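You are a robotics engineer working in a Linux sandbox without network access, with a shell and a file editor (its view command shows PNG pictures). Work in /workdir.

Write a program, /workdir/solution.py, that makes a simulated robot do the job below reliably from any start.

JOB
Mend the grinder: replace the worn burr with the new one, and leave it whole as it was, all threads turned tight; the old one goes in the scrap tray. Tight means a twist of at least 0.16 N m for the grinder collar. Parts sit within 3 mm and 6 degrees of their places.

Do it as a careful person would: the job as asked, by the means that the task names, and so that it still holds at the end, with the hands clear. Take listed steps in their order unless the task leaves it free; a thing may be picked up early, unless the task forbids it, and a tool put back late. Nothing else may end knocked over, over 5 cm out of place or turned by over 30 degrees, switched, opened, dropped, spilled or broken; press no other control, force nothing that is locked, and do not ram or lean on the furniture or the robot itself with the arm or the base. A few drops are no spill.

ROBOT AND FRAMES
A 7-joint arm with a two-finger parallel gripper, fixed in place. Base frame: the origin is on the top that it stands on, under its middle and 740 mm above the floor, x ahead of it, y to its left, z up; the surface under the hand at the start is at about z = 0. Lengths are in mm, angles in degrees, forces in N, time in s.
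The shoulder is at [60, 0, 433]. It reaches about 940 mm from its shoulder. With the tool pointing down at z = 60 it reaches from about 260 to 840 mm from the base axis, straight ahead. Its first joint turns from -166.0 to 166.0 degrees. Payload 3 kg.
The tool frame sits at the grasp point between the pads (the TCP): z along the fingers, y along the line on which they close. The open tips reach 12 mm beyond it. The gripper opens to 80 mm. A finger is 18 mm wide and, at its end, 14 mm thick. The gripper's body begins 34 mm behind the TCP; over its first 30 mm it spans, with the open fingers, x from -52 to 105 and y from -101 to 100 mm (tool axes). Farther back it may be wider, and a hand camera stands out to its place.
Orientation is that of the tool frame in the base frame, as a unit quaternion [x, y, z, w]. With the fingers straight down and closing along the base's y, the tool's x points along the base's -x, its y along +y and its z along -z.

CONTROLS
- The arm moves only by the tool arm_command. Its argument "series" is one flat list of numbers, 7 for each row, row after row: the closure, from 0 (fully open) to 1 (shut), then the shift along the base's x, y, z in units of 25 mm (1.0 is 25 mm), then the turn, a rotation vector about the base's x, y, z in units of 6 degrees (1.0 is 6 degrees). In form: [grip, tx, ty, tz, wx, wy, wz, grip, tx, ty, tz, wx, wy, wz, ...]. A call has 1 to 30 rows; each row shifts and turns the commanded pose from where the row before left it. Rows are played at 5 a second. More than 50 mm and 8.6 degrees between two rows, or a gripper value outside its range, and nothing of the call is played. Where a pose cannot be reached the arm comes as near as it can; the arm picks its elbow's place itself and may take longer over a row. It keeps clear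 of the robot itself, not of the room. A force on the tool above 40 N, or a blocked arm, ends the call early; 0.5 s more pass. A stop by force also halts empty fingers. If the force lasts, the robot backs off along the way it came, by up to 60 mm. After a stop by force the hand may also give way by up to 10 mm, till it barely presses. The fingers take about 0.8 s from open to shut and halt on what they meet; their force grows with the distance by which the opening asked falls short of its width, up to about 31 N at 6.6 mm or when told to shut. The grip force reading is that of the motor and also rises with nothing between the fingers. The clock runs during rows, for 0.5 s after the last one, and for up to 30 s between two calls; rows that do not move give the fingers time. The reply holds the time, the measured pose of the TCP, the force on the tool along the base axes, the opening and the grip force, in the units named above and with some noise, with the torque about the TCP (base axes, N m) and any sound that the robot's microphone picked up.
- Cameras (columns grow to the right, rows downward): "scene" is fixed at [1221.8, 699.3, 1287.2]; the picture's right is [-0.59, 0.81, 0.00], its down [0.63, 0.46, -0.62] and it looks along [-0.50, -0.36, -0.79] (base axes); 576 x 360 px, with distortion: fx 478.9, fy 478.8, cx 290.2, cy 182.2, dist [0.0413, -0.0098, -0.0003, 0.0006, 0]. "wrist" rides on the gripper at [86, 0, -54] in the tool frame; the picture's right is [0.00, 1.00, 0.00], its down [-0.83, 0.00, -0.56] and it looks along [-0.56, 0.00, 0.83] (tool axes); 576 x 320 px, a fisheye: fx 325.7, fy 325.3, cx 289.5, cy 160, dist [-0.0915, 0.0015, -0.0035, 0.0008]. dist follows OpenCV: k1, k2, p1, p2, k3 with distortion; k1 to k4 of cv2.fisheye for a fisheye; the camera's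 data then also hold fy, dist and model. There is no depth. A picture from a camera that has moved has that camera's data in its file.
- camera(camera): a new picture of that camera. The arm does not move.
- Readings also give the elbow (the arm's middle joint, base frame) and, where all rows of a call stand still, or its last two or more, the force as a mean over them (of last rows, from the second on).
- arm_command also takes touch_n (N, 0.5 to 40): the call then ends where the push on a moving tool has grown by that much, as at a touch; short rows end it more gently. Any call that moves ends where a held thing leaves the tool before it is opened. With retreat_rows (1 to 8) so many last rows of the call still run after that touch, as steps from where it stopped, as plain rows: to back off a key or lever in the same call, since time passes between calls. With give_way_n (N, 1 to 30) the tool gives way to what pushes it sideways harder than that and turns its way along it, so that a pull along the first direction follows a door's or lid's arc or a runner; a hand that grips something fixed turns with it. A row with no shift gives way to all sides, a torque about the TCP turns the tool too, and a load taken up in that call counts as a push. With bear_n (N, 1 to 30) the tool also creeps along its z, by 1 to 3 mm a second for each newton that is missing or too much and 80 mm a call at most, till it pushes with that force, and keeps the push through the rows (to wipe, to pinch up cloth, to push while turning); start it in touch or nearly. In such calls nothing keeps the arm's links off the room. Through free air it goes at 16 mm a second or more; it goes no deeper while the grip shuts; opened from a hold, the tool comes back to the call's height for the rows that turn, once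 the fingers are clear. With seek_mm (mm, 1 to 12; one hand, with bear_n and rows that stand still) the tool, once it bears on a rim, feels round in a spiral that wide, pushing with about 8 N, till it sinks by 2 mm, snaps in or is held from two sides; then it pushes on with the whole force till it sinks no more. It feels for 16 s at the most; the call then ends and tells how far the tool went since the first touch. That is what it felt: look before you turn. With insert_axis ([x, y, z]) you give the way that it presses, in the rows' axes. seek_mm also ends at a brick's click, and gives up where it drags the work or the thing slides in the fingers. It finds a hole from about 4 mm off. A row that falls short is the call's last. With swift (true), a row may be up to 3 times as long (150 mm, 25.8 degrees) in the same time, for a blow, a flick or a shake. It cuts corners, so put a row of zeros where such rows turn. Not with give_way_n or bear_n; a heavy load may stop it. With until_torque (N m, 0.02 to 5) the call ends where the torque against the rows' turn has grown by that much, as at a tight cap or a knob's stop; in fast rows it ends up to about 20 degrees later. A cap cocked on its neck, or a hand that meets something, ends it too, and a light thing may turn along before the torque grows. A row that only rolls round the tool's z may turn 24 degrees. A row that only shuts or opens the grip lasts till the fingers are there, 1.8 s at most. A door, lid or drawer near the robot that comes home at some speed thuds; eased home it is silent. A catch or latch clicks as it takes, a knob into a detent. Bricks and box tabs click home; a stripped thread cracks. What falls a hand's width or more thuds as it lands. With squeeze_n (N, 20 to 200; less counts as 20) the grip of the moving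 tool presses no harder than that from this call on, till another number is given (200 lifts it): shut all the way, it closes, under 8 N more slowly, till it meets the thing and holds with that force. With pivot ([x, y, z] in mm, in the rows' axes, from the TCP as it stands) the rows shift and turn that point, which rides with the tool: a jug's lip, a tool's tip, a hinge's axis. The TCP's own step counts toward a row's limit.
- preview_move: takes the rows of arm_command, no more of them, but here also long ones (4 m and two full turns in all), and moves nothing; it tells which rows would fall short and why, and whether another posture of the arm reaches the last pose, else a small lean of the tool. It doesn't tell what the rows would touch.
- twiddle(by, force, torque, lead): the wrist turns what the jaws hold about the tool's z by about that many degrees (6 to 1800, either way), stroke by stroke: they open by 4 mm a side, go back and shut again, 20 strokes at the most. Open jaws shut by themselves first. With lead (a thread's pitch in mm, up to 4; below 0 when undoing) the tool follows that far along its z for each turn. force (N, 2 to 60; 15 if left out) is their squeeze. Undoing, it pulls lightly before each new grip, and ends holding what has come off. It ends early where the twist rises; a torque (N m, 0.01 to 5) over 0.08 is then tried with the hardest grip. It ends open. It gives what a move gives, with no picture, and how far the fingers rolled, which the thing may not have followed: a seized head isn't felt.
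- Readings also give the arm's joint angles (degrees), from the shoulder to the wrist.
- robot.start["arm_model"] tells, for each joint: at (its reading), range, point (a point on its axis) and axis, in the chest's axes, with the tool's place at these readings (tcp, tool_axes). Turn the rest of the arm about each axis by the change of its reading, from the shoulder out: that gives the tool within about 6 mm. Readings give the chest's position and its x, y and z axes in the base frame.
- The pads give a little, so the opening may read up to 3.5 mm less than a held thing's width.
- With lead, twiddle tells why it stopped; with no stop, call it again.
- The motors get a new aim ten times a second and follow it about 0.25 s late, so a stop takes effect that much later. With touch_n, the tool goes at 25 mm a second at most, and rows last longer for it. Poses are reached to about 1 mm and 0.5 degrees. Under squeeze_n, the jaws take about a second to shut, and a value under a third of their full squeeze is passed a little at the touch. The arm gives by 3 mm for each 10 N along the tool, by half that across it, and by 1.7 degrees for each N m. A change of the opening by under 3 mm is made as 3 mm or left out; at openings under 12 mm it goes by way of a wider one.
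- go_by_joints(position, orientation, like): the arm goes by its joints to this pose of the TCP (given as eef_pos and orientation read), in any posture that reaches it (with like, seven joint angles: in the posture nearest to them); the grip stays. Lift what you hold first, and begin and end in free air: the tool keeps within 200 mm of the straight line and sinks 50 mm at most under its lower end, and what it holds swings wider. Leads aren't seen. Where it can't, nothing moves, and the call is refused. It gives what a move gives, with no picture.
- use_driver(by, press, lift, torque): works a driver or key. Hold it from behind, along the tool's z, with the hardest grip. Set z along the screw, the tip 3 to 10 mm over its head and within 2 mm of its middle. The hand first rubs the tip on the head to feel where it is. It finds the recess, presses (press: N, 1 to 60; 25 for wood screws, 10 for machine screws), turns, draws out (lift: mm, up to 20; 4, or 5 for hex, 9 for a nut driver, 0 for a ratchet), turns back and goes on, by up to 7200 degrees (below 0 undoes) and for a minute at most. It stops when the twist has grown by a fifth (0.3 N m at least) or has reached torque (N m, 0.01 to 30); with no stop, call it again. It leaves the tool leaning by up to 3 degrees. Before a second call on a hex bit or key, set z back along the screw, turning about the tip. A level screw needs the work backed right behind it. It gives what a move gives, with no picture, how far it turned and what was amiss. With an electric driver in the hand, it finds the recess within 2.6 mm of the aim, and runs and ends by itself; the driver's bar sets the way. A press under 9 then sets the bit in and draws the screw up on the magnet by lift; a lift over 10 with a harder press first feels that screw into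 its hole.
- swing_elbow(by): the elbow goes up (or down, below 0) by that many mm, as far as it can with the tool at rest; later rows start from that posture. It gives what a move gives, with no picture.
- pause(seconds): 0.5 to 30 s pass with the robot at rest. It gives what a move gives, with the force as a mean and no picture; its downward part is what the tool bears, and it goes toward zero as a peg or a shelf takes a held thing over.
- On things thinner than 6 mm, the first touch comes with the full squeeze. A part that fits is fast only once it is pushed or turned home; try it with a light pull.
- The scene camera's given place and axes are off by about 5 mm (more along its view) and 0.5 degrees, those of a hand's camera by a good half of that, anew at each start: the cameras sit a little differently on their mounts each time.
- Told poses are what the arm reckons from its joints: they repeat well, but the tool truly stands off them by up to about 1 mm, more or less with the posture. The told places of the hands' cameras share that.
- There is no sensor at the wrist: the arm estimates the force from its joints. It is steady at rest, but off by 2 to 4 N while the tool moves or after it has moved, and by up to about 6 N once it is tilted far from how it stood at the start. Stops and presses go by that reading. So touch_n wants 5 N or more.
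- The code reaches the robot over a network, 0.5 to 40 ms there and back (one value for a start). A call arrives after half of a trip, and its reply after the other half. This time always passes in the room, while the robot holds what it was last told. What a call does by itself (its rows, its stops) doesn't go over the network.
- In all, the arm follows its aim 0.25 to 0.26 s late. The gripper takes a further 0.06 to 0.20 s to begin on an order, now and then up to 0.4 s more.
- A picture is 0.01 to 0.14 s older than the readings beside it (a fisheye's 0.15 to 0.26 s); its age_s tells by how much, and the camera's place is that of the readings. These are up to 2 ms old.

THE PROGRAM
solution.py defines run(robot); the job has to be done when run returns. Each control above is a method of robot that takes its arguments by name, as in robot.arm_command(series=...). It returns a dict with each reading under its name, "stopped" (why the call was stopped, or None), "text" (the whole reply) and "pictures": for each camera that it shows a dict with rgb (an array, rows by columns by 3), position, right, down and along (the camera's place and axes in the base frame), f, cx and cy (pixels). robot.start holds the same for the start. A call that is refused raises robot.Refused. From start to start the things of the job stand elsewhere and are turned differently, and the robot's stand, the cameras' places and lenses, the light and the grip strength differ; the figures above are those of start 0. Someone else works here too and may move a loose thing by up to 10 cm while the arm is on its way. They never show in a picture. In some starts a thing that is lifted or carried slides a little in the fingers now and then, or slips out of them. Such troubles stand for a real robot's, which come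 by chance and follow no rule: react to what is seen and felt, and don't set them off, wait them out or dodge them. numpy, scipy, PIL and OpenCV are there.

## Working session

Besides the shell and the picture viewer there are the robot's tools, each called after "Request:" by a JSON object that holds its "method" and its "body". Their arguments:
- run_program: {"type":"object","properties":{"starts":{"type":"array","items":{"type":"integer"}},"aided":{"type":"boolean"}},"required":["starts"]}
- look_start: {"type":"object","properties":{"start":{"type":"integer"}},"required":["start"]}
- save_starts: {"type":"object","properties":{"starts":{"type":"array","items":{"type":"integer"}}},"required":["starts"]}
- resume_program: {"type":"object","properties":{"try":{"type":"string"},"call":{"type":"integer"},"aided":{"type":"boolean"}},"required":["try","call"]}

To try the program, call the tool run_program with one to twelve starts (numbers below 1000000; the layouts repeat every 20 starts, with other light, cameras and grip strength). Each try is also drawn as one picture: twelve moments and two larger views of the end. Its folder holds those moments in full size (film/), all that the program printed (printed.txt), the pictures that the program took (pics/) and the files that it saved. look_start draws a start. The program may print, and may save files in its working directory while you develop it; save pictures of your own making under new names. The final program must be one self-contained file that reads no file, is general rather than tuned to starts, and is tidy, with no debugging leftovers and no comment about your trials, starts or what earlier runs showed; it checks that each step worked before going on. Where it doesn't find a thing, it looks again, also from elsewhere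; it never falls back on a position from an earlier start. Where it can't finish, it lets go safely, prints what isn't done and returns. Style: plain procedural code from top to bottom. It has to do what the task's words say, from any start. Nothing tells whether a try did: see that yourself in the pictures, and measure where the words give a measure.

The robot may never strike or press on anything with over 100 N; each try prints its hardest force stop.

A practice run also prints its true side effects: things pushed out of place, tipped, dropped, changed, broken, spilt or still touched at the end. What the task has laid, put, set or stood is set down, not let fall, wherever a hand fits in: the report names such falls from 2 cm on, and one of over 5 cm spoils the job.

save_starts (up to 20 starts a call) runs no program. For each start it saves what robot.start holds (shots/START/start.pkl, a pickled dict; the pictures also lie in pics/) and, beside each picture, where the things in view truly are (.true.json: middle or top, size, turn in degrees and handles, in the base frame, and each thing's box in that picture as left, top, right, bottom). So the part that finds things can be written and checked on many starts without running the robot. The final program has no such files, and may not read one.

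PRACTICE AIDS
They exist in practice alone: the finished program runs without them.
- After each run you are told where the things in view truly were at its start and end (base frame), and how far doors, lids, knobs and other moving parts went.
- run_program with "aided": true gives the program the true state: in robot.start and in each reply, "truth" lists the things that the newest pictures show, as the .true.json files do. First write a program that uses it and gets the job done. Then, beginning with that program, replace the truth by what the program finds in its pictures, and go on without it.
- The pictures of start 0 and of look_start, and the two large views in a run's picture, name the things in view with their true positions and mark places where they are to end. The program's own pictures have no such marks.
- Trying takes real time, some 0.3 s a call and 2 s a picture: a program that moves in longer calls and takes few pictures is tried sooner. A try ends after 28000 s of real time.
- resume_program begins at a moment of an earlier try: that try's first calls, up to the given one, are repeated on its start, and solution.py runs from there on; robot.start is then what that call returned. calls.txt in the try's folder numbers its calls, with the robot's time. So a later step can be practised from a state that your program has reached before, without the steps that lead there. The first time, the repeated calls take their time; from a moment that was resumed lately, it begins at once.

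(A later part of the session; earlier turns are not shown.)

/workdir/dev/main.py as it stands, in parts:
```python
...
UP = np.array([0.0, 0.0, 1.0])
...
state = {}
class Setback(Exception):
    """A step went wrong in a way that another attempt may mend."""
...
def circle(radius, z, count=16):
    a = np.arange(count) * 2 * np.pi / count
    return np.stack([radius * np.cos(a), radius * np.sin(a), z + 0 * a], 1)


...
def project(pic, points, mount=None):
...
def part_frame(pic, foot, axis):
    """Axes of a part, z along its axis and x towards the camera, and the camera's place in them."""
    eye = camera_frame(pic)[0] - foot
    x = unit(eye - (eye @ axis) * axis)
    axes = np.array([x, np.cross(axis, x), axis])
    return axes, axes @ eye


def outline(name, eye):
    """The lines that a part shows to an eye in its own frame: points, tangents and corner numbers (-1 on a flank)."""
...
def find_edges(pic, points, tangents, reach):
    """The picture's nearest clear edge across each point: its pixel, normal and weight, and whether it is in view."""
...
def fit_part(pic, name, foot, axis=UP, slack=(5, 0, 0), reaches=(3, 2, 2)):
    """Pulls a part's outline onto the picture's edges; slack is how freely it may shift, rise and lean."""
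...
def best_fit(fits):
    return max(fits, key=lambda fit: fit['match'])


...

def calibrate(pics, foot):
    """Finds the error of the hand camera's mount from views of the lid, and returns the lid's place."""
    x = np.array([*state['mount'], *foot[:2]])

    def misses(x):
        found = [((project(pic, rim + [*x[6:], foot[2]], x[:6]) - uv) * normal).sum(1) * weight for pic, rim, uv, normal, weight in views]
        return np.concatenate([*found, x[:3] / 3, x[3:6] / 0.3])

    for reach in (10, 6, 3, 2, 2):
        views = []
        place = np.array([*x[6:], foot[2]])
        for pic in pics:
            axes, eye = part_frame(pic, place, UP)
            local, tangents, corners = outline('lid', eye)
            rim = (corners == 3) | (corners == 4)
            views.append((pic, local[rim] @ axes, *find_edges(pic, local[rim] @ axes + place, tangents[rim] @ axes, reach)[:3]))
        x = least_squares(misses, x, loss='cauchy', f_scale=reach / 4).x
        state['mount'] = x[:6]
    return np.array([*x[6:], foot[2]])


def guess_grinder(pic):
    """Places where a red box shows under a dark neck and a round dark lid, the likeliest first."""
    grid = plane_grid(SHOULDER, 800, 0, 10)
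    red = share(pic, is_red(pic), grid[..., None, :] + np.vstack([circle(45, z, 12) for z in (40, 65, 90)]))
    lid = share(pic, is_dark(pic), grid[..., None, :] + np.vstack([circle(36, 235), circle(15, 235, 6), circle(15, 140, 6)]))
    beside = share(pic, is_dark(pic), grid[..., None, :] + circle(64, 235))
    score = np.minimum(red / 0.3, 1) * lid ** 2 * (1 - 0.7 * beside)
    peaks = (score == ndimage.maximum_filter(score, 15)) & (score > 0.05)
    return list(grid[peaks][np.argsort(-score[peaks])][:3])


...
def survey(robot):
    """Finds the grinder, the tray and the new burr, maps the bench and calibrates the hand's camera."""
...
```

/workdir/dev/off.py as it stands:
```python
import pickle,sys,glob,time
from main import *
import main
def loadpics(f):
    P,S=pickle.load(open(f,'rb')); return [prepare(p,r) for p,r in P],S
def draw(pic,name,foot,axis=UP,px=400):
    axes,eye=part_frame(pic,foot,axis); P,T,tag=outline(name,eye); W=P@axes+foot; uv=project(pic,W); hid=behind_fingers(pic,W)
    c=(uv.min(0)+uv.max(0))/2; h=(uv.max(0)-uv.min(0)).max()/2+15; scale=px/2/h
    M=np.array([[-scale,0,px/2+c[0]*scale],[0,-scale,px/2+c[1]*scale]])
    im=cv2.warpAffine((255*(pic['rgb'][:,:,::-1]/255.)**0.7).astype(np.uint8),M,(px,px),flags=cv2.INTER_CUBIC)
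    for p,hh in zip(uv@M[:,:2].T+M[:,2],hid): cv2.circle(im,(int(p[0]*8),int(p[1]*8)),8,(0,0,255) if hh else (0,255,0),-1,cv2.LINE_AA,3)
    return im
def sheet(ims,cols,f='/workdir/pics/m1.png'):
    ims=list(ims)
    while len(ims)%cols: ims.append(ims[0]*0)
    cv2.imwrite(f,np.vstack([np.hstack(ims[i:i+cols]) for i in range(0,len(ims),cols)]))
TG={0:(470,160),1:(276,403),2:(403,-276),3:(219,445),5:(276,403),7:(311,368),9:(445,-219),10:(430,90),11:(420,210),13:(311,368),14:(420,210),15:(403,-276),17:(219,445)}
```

View /workdir/pics/m1.png

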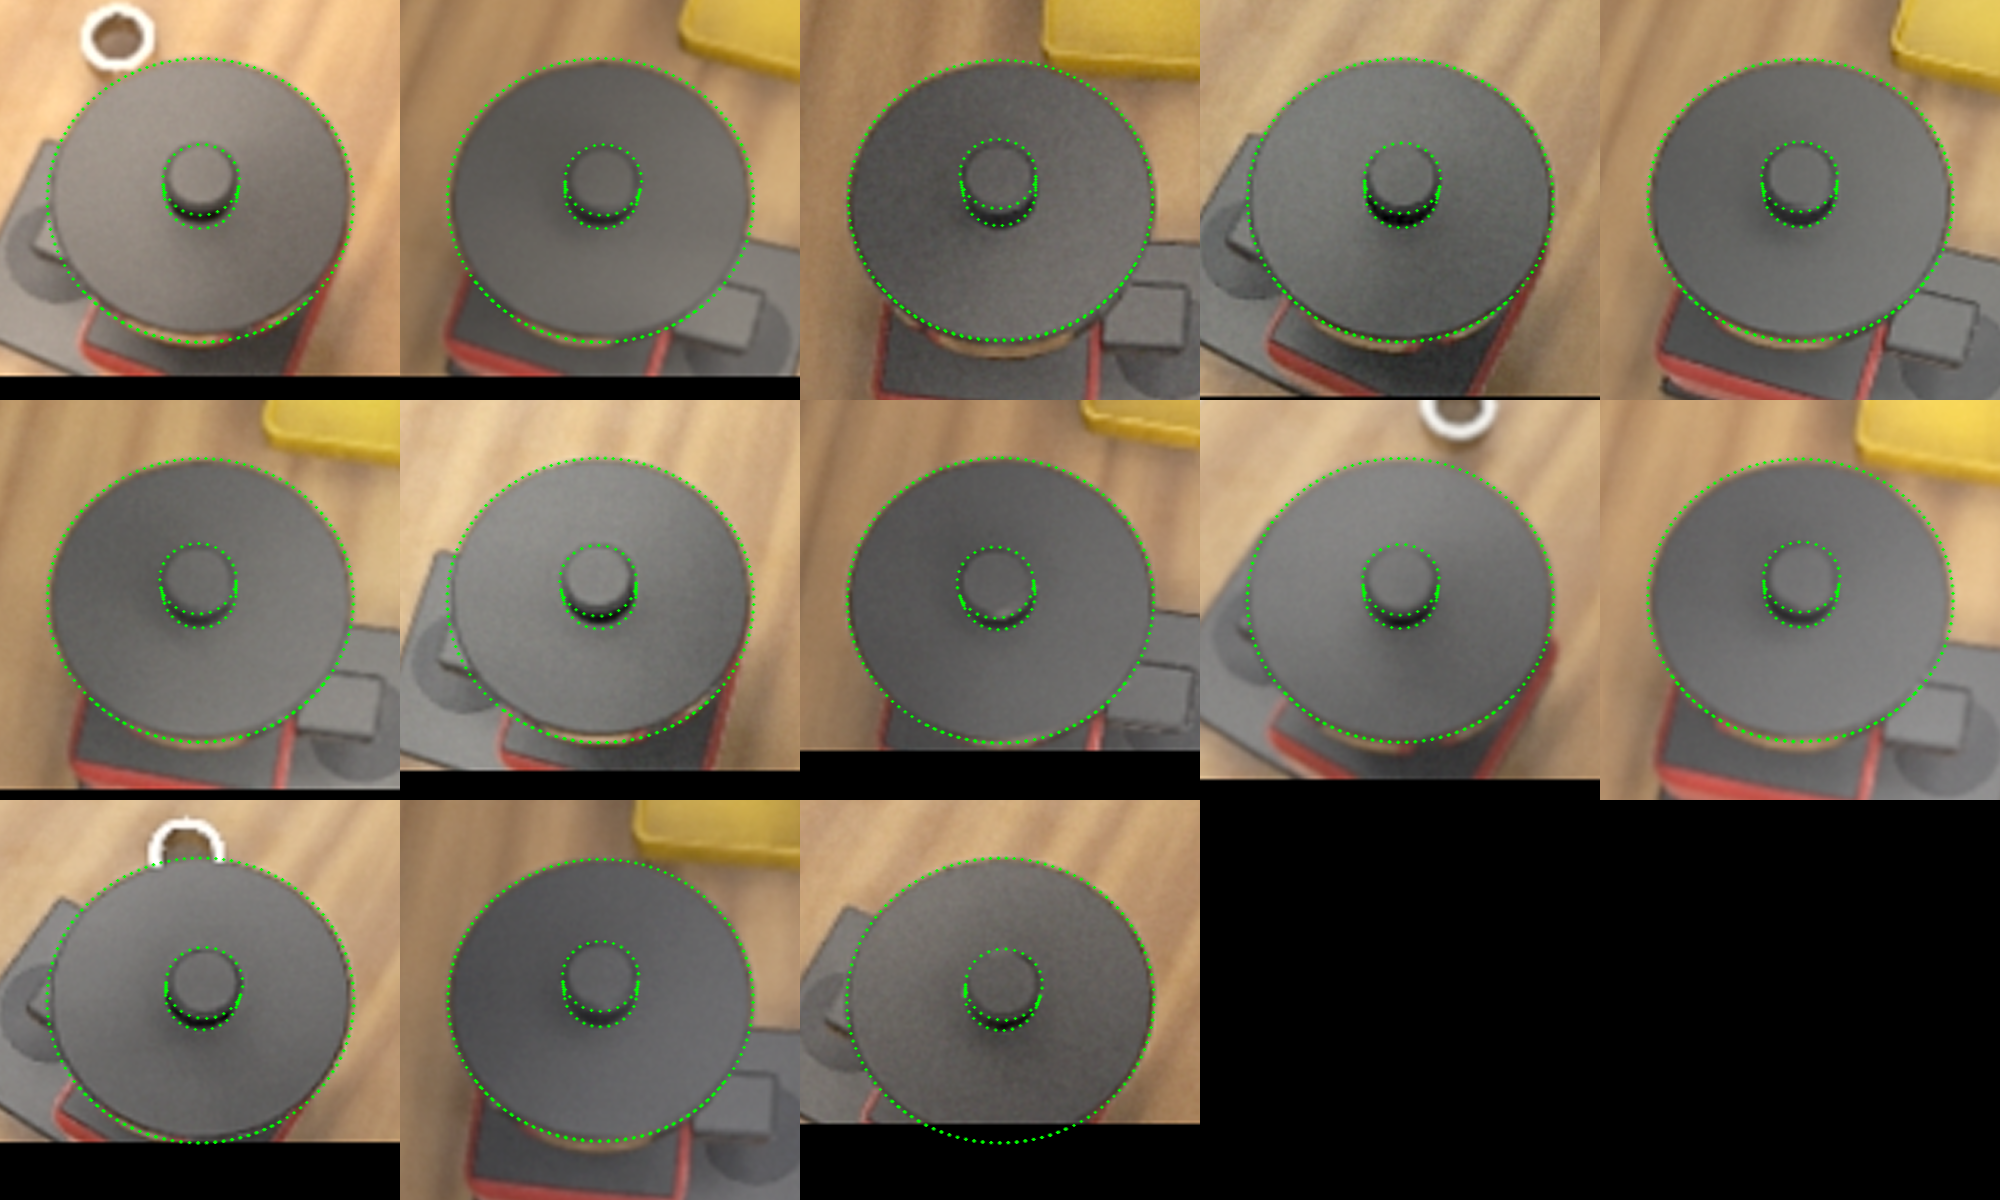

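```bash
cd /workdir/dev; python3 - <<'EOF'
s=open('main.py').read()
a=s.index("def calibrate("); b=s.index("def guess_grinder")
s=s[:a]+'''def calibrate(pics, foot):
    """Finds the error of the hand camera's mount from views of the lid, and returns the lid's place."""
    def misses(x):
        found = [((project(pic, rim + [*x[6:], foot[2]], x[:6]) - uv) * normal).sum(1) * weight for pic, rim, uv, normal, weight in views]
        return np.concatenate([*found, x[:3] / 2, x[3:6] / 0.2])

    for _ in range(2):
        views = []
        for pic in pics:
            fit = best_fit([fit_part(pic, 'lid', foot + shift, UP, (6, 4, 0), (12, 8, 5, 3, 2)) for shift in (0, *circle(4, 0, 3))])
            if fit['match'] > 0.5:
                axes, eye = part_frame(pic, fit['foot'], UP)
                local, tangents, corners = outline('lid', eye)
                rim, tangents = local[corners >= 0] @ axes, tangents[corners >= 0] @ axes
                uv, normal, weight, _ = find_edges(pic, rim + fit['foot'], tangents, 2)
                miss = np.linalg.norm(project(pic, rim + fit['foot']) - uv, axis=1)
                views.append((pic, rim, uv, normal, np.sqrt(weight / (1 + 4 * miss ** 2))))
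        if len(views) < len(pics) - 2:
            raise Setback('the lid was not seen in enough views')
        x = least_squares(misses, [*state['mount'], *foot[:2]]).x
        state['mount'], foot = x[:6], np.array([*x[6:], foot[2]])
    return foot


'''+s[b:]
open('main.py','w').write(s)
EOF
cat > t9.py <<'EOF'
from off import *
ims=[]
for s in TG:
    pics,S=loadpics(glob.glob(f'../runs/01[89]_start{s}/survey.pkl')[0]); state['mount']=np.zeros(6); G=np.array([*TG[s],224.])
    if len(pics)<10: continue
    t=time.time(); g=calibrate(pics[2:6],G+[4,-3,0]); m0=state['mount'].copy(); g=calibrate(pics[2:10],g)
    print(s,m0.round(1),state['mount'].round(2),(g-G).round(2),'%.1f'%(time.time()-t))
    for p in pics[6:10]:
        f=fit_part(p,'lid',g,slack=(5,5,5)); print('      ',(f['foot']-g).round(2),(f['axis'][:2]*57.3).round(1),f['match'].round(2),(fit_part(p,'lid',g)['foot']-g).round(2))
EOF
python3 t9.py
```

```text
0 [ 3.1  0.4 -1.5  0.1 -0.1 -0. ] [ 1.8  -1.46 -3.83  0.48 -0.31 -0.19] [-0.27  0.05  0.  ] 1.6
       [-0.1  -0.34 -0.05] [ 0.4 -0.2] 0.87 [-0.03 -0.38  0.  ]
       [ 0.26 -0.1  -0.54] [-0.1  0. ] 0.88 [-0.01  0.01  0.  ]
       [ 0.31  0.15 -0.55] [-0.1 -0.2] 0.91 [ 0.16 -0.15  0.  ]
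       [ 0.17  0.23 -0.08] [-0.2 -0.5] 0.81 [0.11 0.08 0.  ]
1 [ 2.6 -0.  -6.4  0.1 -0.1 -0. ] [ 1.43  0.05 -5.89  0.05 -0.34 -0.14] [-0.41  0.97  0.  ] 1.6
       [-0.23 -0.01 -0.49] [-0.   0.1] 0.88 [-0.02  0.11  0.  ]
       [-0.11 -0.23  0.2 ] [-0.3 -0.2] 0.87 [-0.06 -0.22  0.  ]
       [-0.17 -0.01 -0.15] [ 0.  -0.1] 0.79 [-0.14 -0.1   0.  ]
       [-0.11  0.17  0.06] [ 0.1 -0.4] 0.78 [-0.06  0.05  0.  ]
2 [ 0.9 -0.6  4.1  0.1 -0.  -0. ] [ 0.38 -0.18  3.9   0.05 -0.14  0.03] [ 0.75 -0.58  0.  ] 1.7
       [-0.04  0.25 -0.14] [-0.1  0. ] 0.91 [-0.05  0.19  0.  ]
       [-0.04  0.13 -0.03] [-0.3  0.2] 0.89 [-0.06  0.18  0.  ]
       [ 0.1  -0.17 -0.23] [-0.2  0.1] 0.86 [-0.04 -0.18  0.  ]
       [0.2  0.13 0.  ] [-0.6  0.1] 0.82 [-0.02  0.11  0.  ]
3 [0.6 0.7 2.5 0.1 0.  0. ] [-0.04  0.39  2.46  0.16 -0.09 -0.06] [0.35 0.34 0.  ] 2.2
       [-0.11 -0.16 -0.4 ] [0.2 0.2] 0.89 [ 0.09 -0.02  0.  ]
       [ 0.07 -0.08 -0.2 ] [-0.3 -0. ] 0.9 [-0.05 -0.13  0.  ]
       [-0.06  0.02 -0.11] [ 0.  -0.2] 0.92 [-0.03 -0.05  0.  ]
       [-0.09  0.2   0.03] [ 0.3 -0.5] 0.82 [-0.03  0.09  0.  ]
5 [-2.   2.6 -0.8  0.2  0.1  0. ] [-2.45  3.17 -1.09  0.15 -0.03  0.18] [-0.06  0.28  0.  ] 2.0
       [-0.17 -0.01 -0.37] [-0.   0.1] 0.88 [-0.01  0.06  0.  ]
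       [-0.17 -0.04  0.23] [-0.3 -0.1] 0.91 [-0.11 -0.01  0.  ]
       [-0.02  0.14 -0.02] [ 0.  -0.1] 0.88 [-0.    0.12  0.  ]
       [-0.1   0.19 -0.19] [ 0.2 -0.4] 0.84 [-0.04 -0.01  0.  ]
7 [ 2.5 -1.1 -3.3  0.  -0.1 -0. ] [ 2.75  0.08 -2.85 -0.2  -0.11  0.14] [-0.25 -0.05  0.  ] 2.0
       [-0.07 -0.06 -0.25] [-0.   0.1] 0.9 [ 0.04 -0.02  0.  ]
       [ 0.08 -0.07  0.04] [0. 0.] 0.89 [ 0.1  -0.07  0.  ]
       [-0.2   0.06 -0.23] [ 0.  -0.1] 0.82 [-0.2  -0.06  0.  ]
       [0.06 0.02 0.14] [ 0.2 -0.3] 0.79 [ 0.09 -0.02  0.  ]
9 [ 2.6  2.5 -2.   0.2 -0.1  0. ] [ 2.63  1.84 -3.64  0.36  0.01 -0.12] [ 0.09 -0.11  0.  ] 2.1
       [-0.01  0.09 -0.01] [ 0.1 -0.1] 0.89 [-0.    0.07  0.  ]
       [ 0.28 -0.06 -0.1 ] [-0.   0.1] 0.92 [ 0.27 -0.    0.  ]
       [-0.03 -0.03 -0.16] [-0.2  0. ] 0.93 [-0.13 -0.05  0.  ]
       [ 0.27 -0.05 -0.27] [-0.5 -0.1] 0.82 [ 0.03 -0.12  0.  ]
11 [ 2.  -1.1  3.6  0.  -0.   0. ] [ 1.94 -1.43  2.    0.15  0.03 -0.15] [-0.93 -0.    0.  ] 2.0
       [-0.05 -0.29 -0.09] [ 0.3 -0.1] 0.85 [ 0.04 -0.31  0.  ]
       [ 0.15  0.09 -0.23] [-0.   0.2] 0.88 [0.04 0.14 0.  ]
       [ 0.22  0.05 -0.13] [ 0.  -0.2] 0.89 [ 0.21 -0.01  0.  ]
       [ 0.17  0.22 -0.16] [-0.  -0.4] 0.79 [0.13 0.04 0.  ]
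13 [-1.2  1.4 -3.   0.2 -0.  -0. ] [-1.26  1.29 -2.61  0.23 -0.13  0.14] [ 0.16 -1.23  0.  ] 2.0
       [ 0.07  0.24 -0.21] [-0.   0.3] 0.88 [0.17 0.3  0.  ]
       [-0.12 -0.09  0.06] [-0.3  0.1] 0.85 [-0.12 -0.08  0.  ]
       [ 0.03 -0.22 -0.01] [-0.   0.1] 0.83 [ 0.03 -0.21  0.  ]
       [-0.23  0.22  0.16] [ 0.4 -0.2] 0.81 [-0.18  0.22  0.  ]
15 [ 3.2  0.6  1.8  0.1 -0.2 -0.1] [ 2.97  1.68  1.77 -0.05 -0.2  -0.31] [0.6  0.32 0.  ] 2.0
       [ 0.06  0.01 -0.21] [-0.1 -0.2] 0.87 [ 0.06 -0.13  0.  ]
       [0.13 0.07 0.  ] [-0.2  0.2] 0.88 [0.12 0.1  0.  ]
       [-0.09 -0.11 -0.29] [-0.1 -0.1] 0.83 [-0.26 -0.12  0.  ]
       [0.42 0.08 0.04] [-0.6 -0.1] 0.78 [0.2  0.05 0.  ]
```

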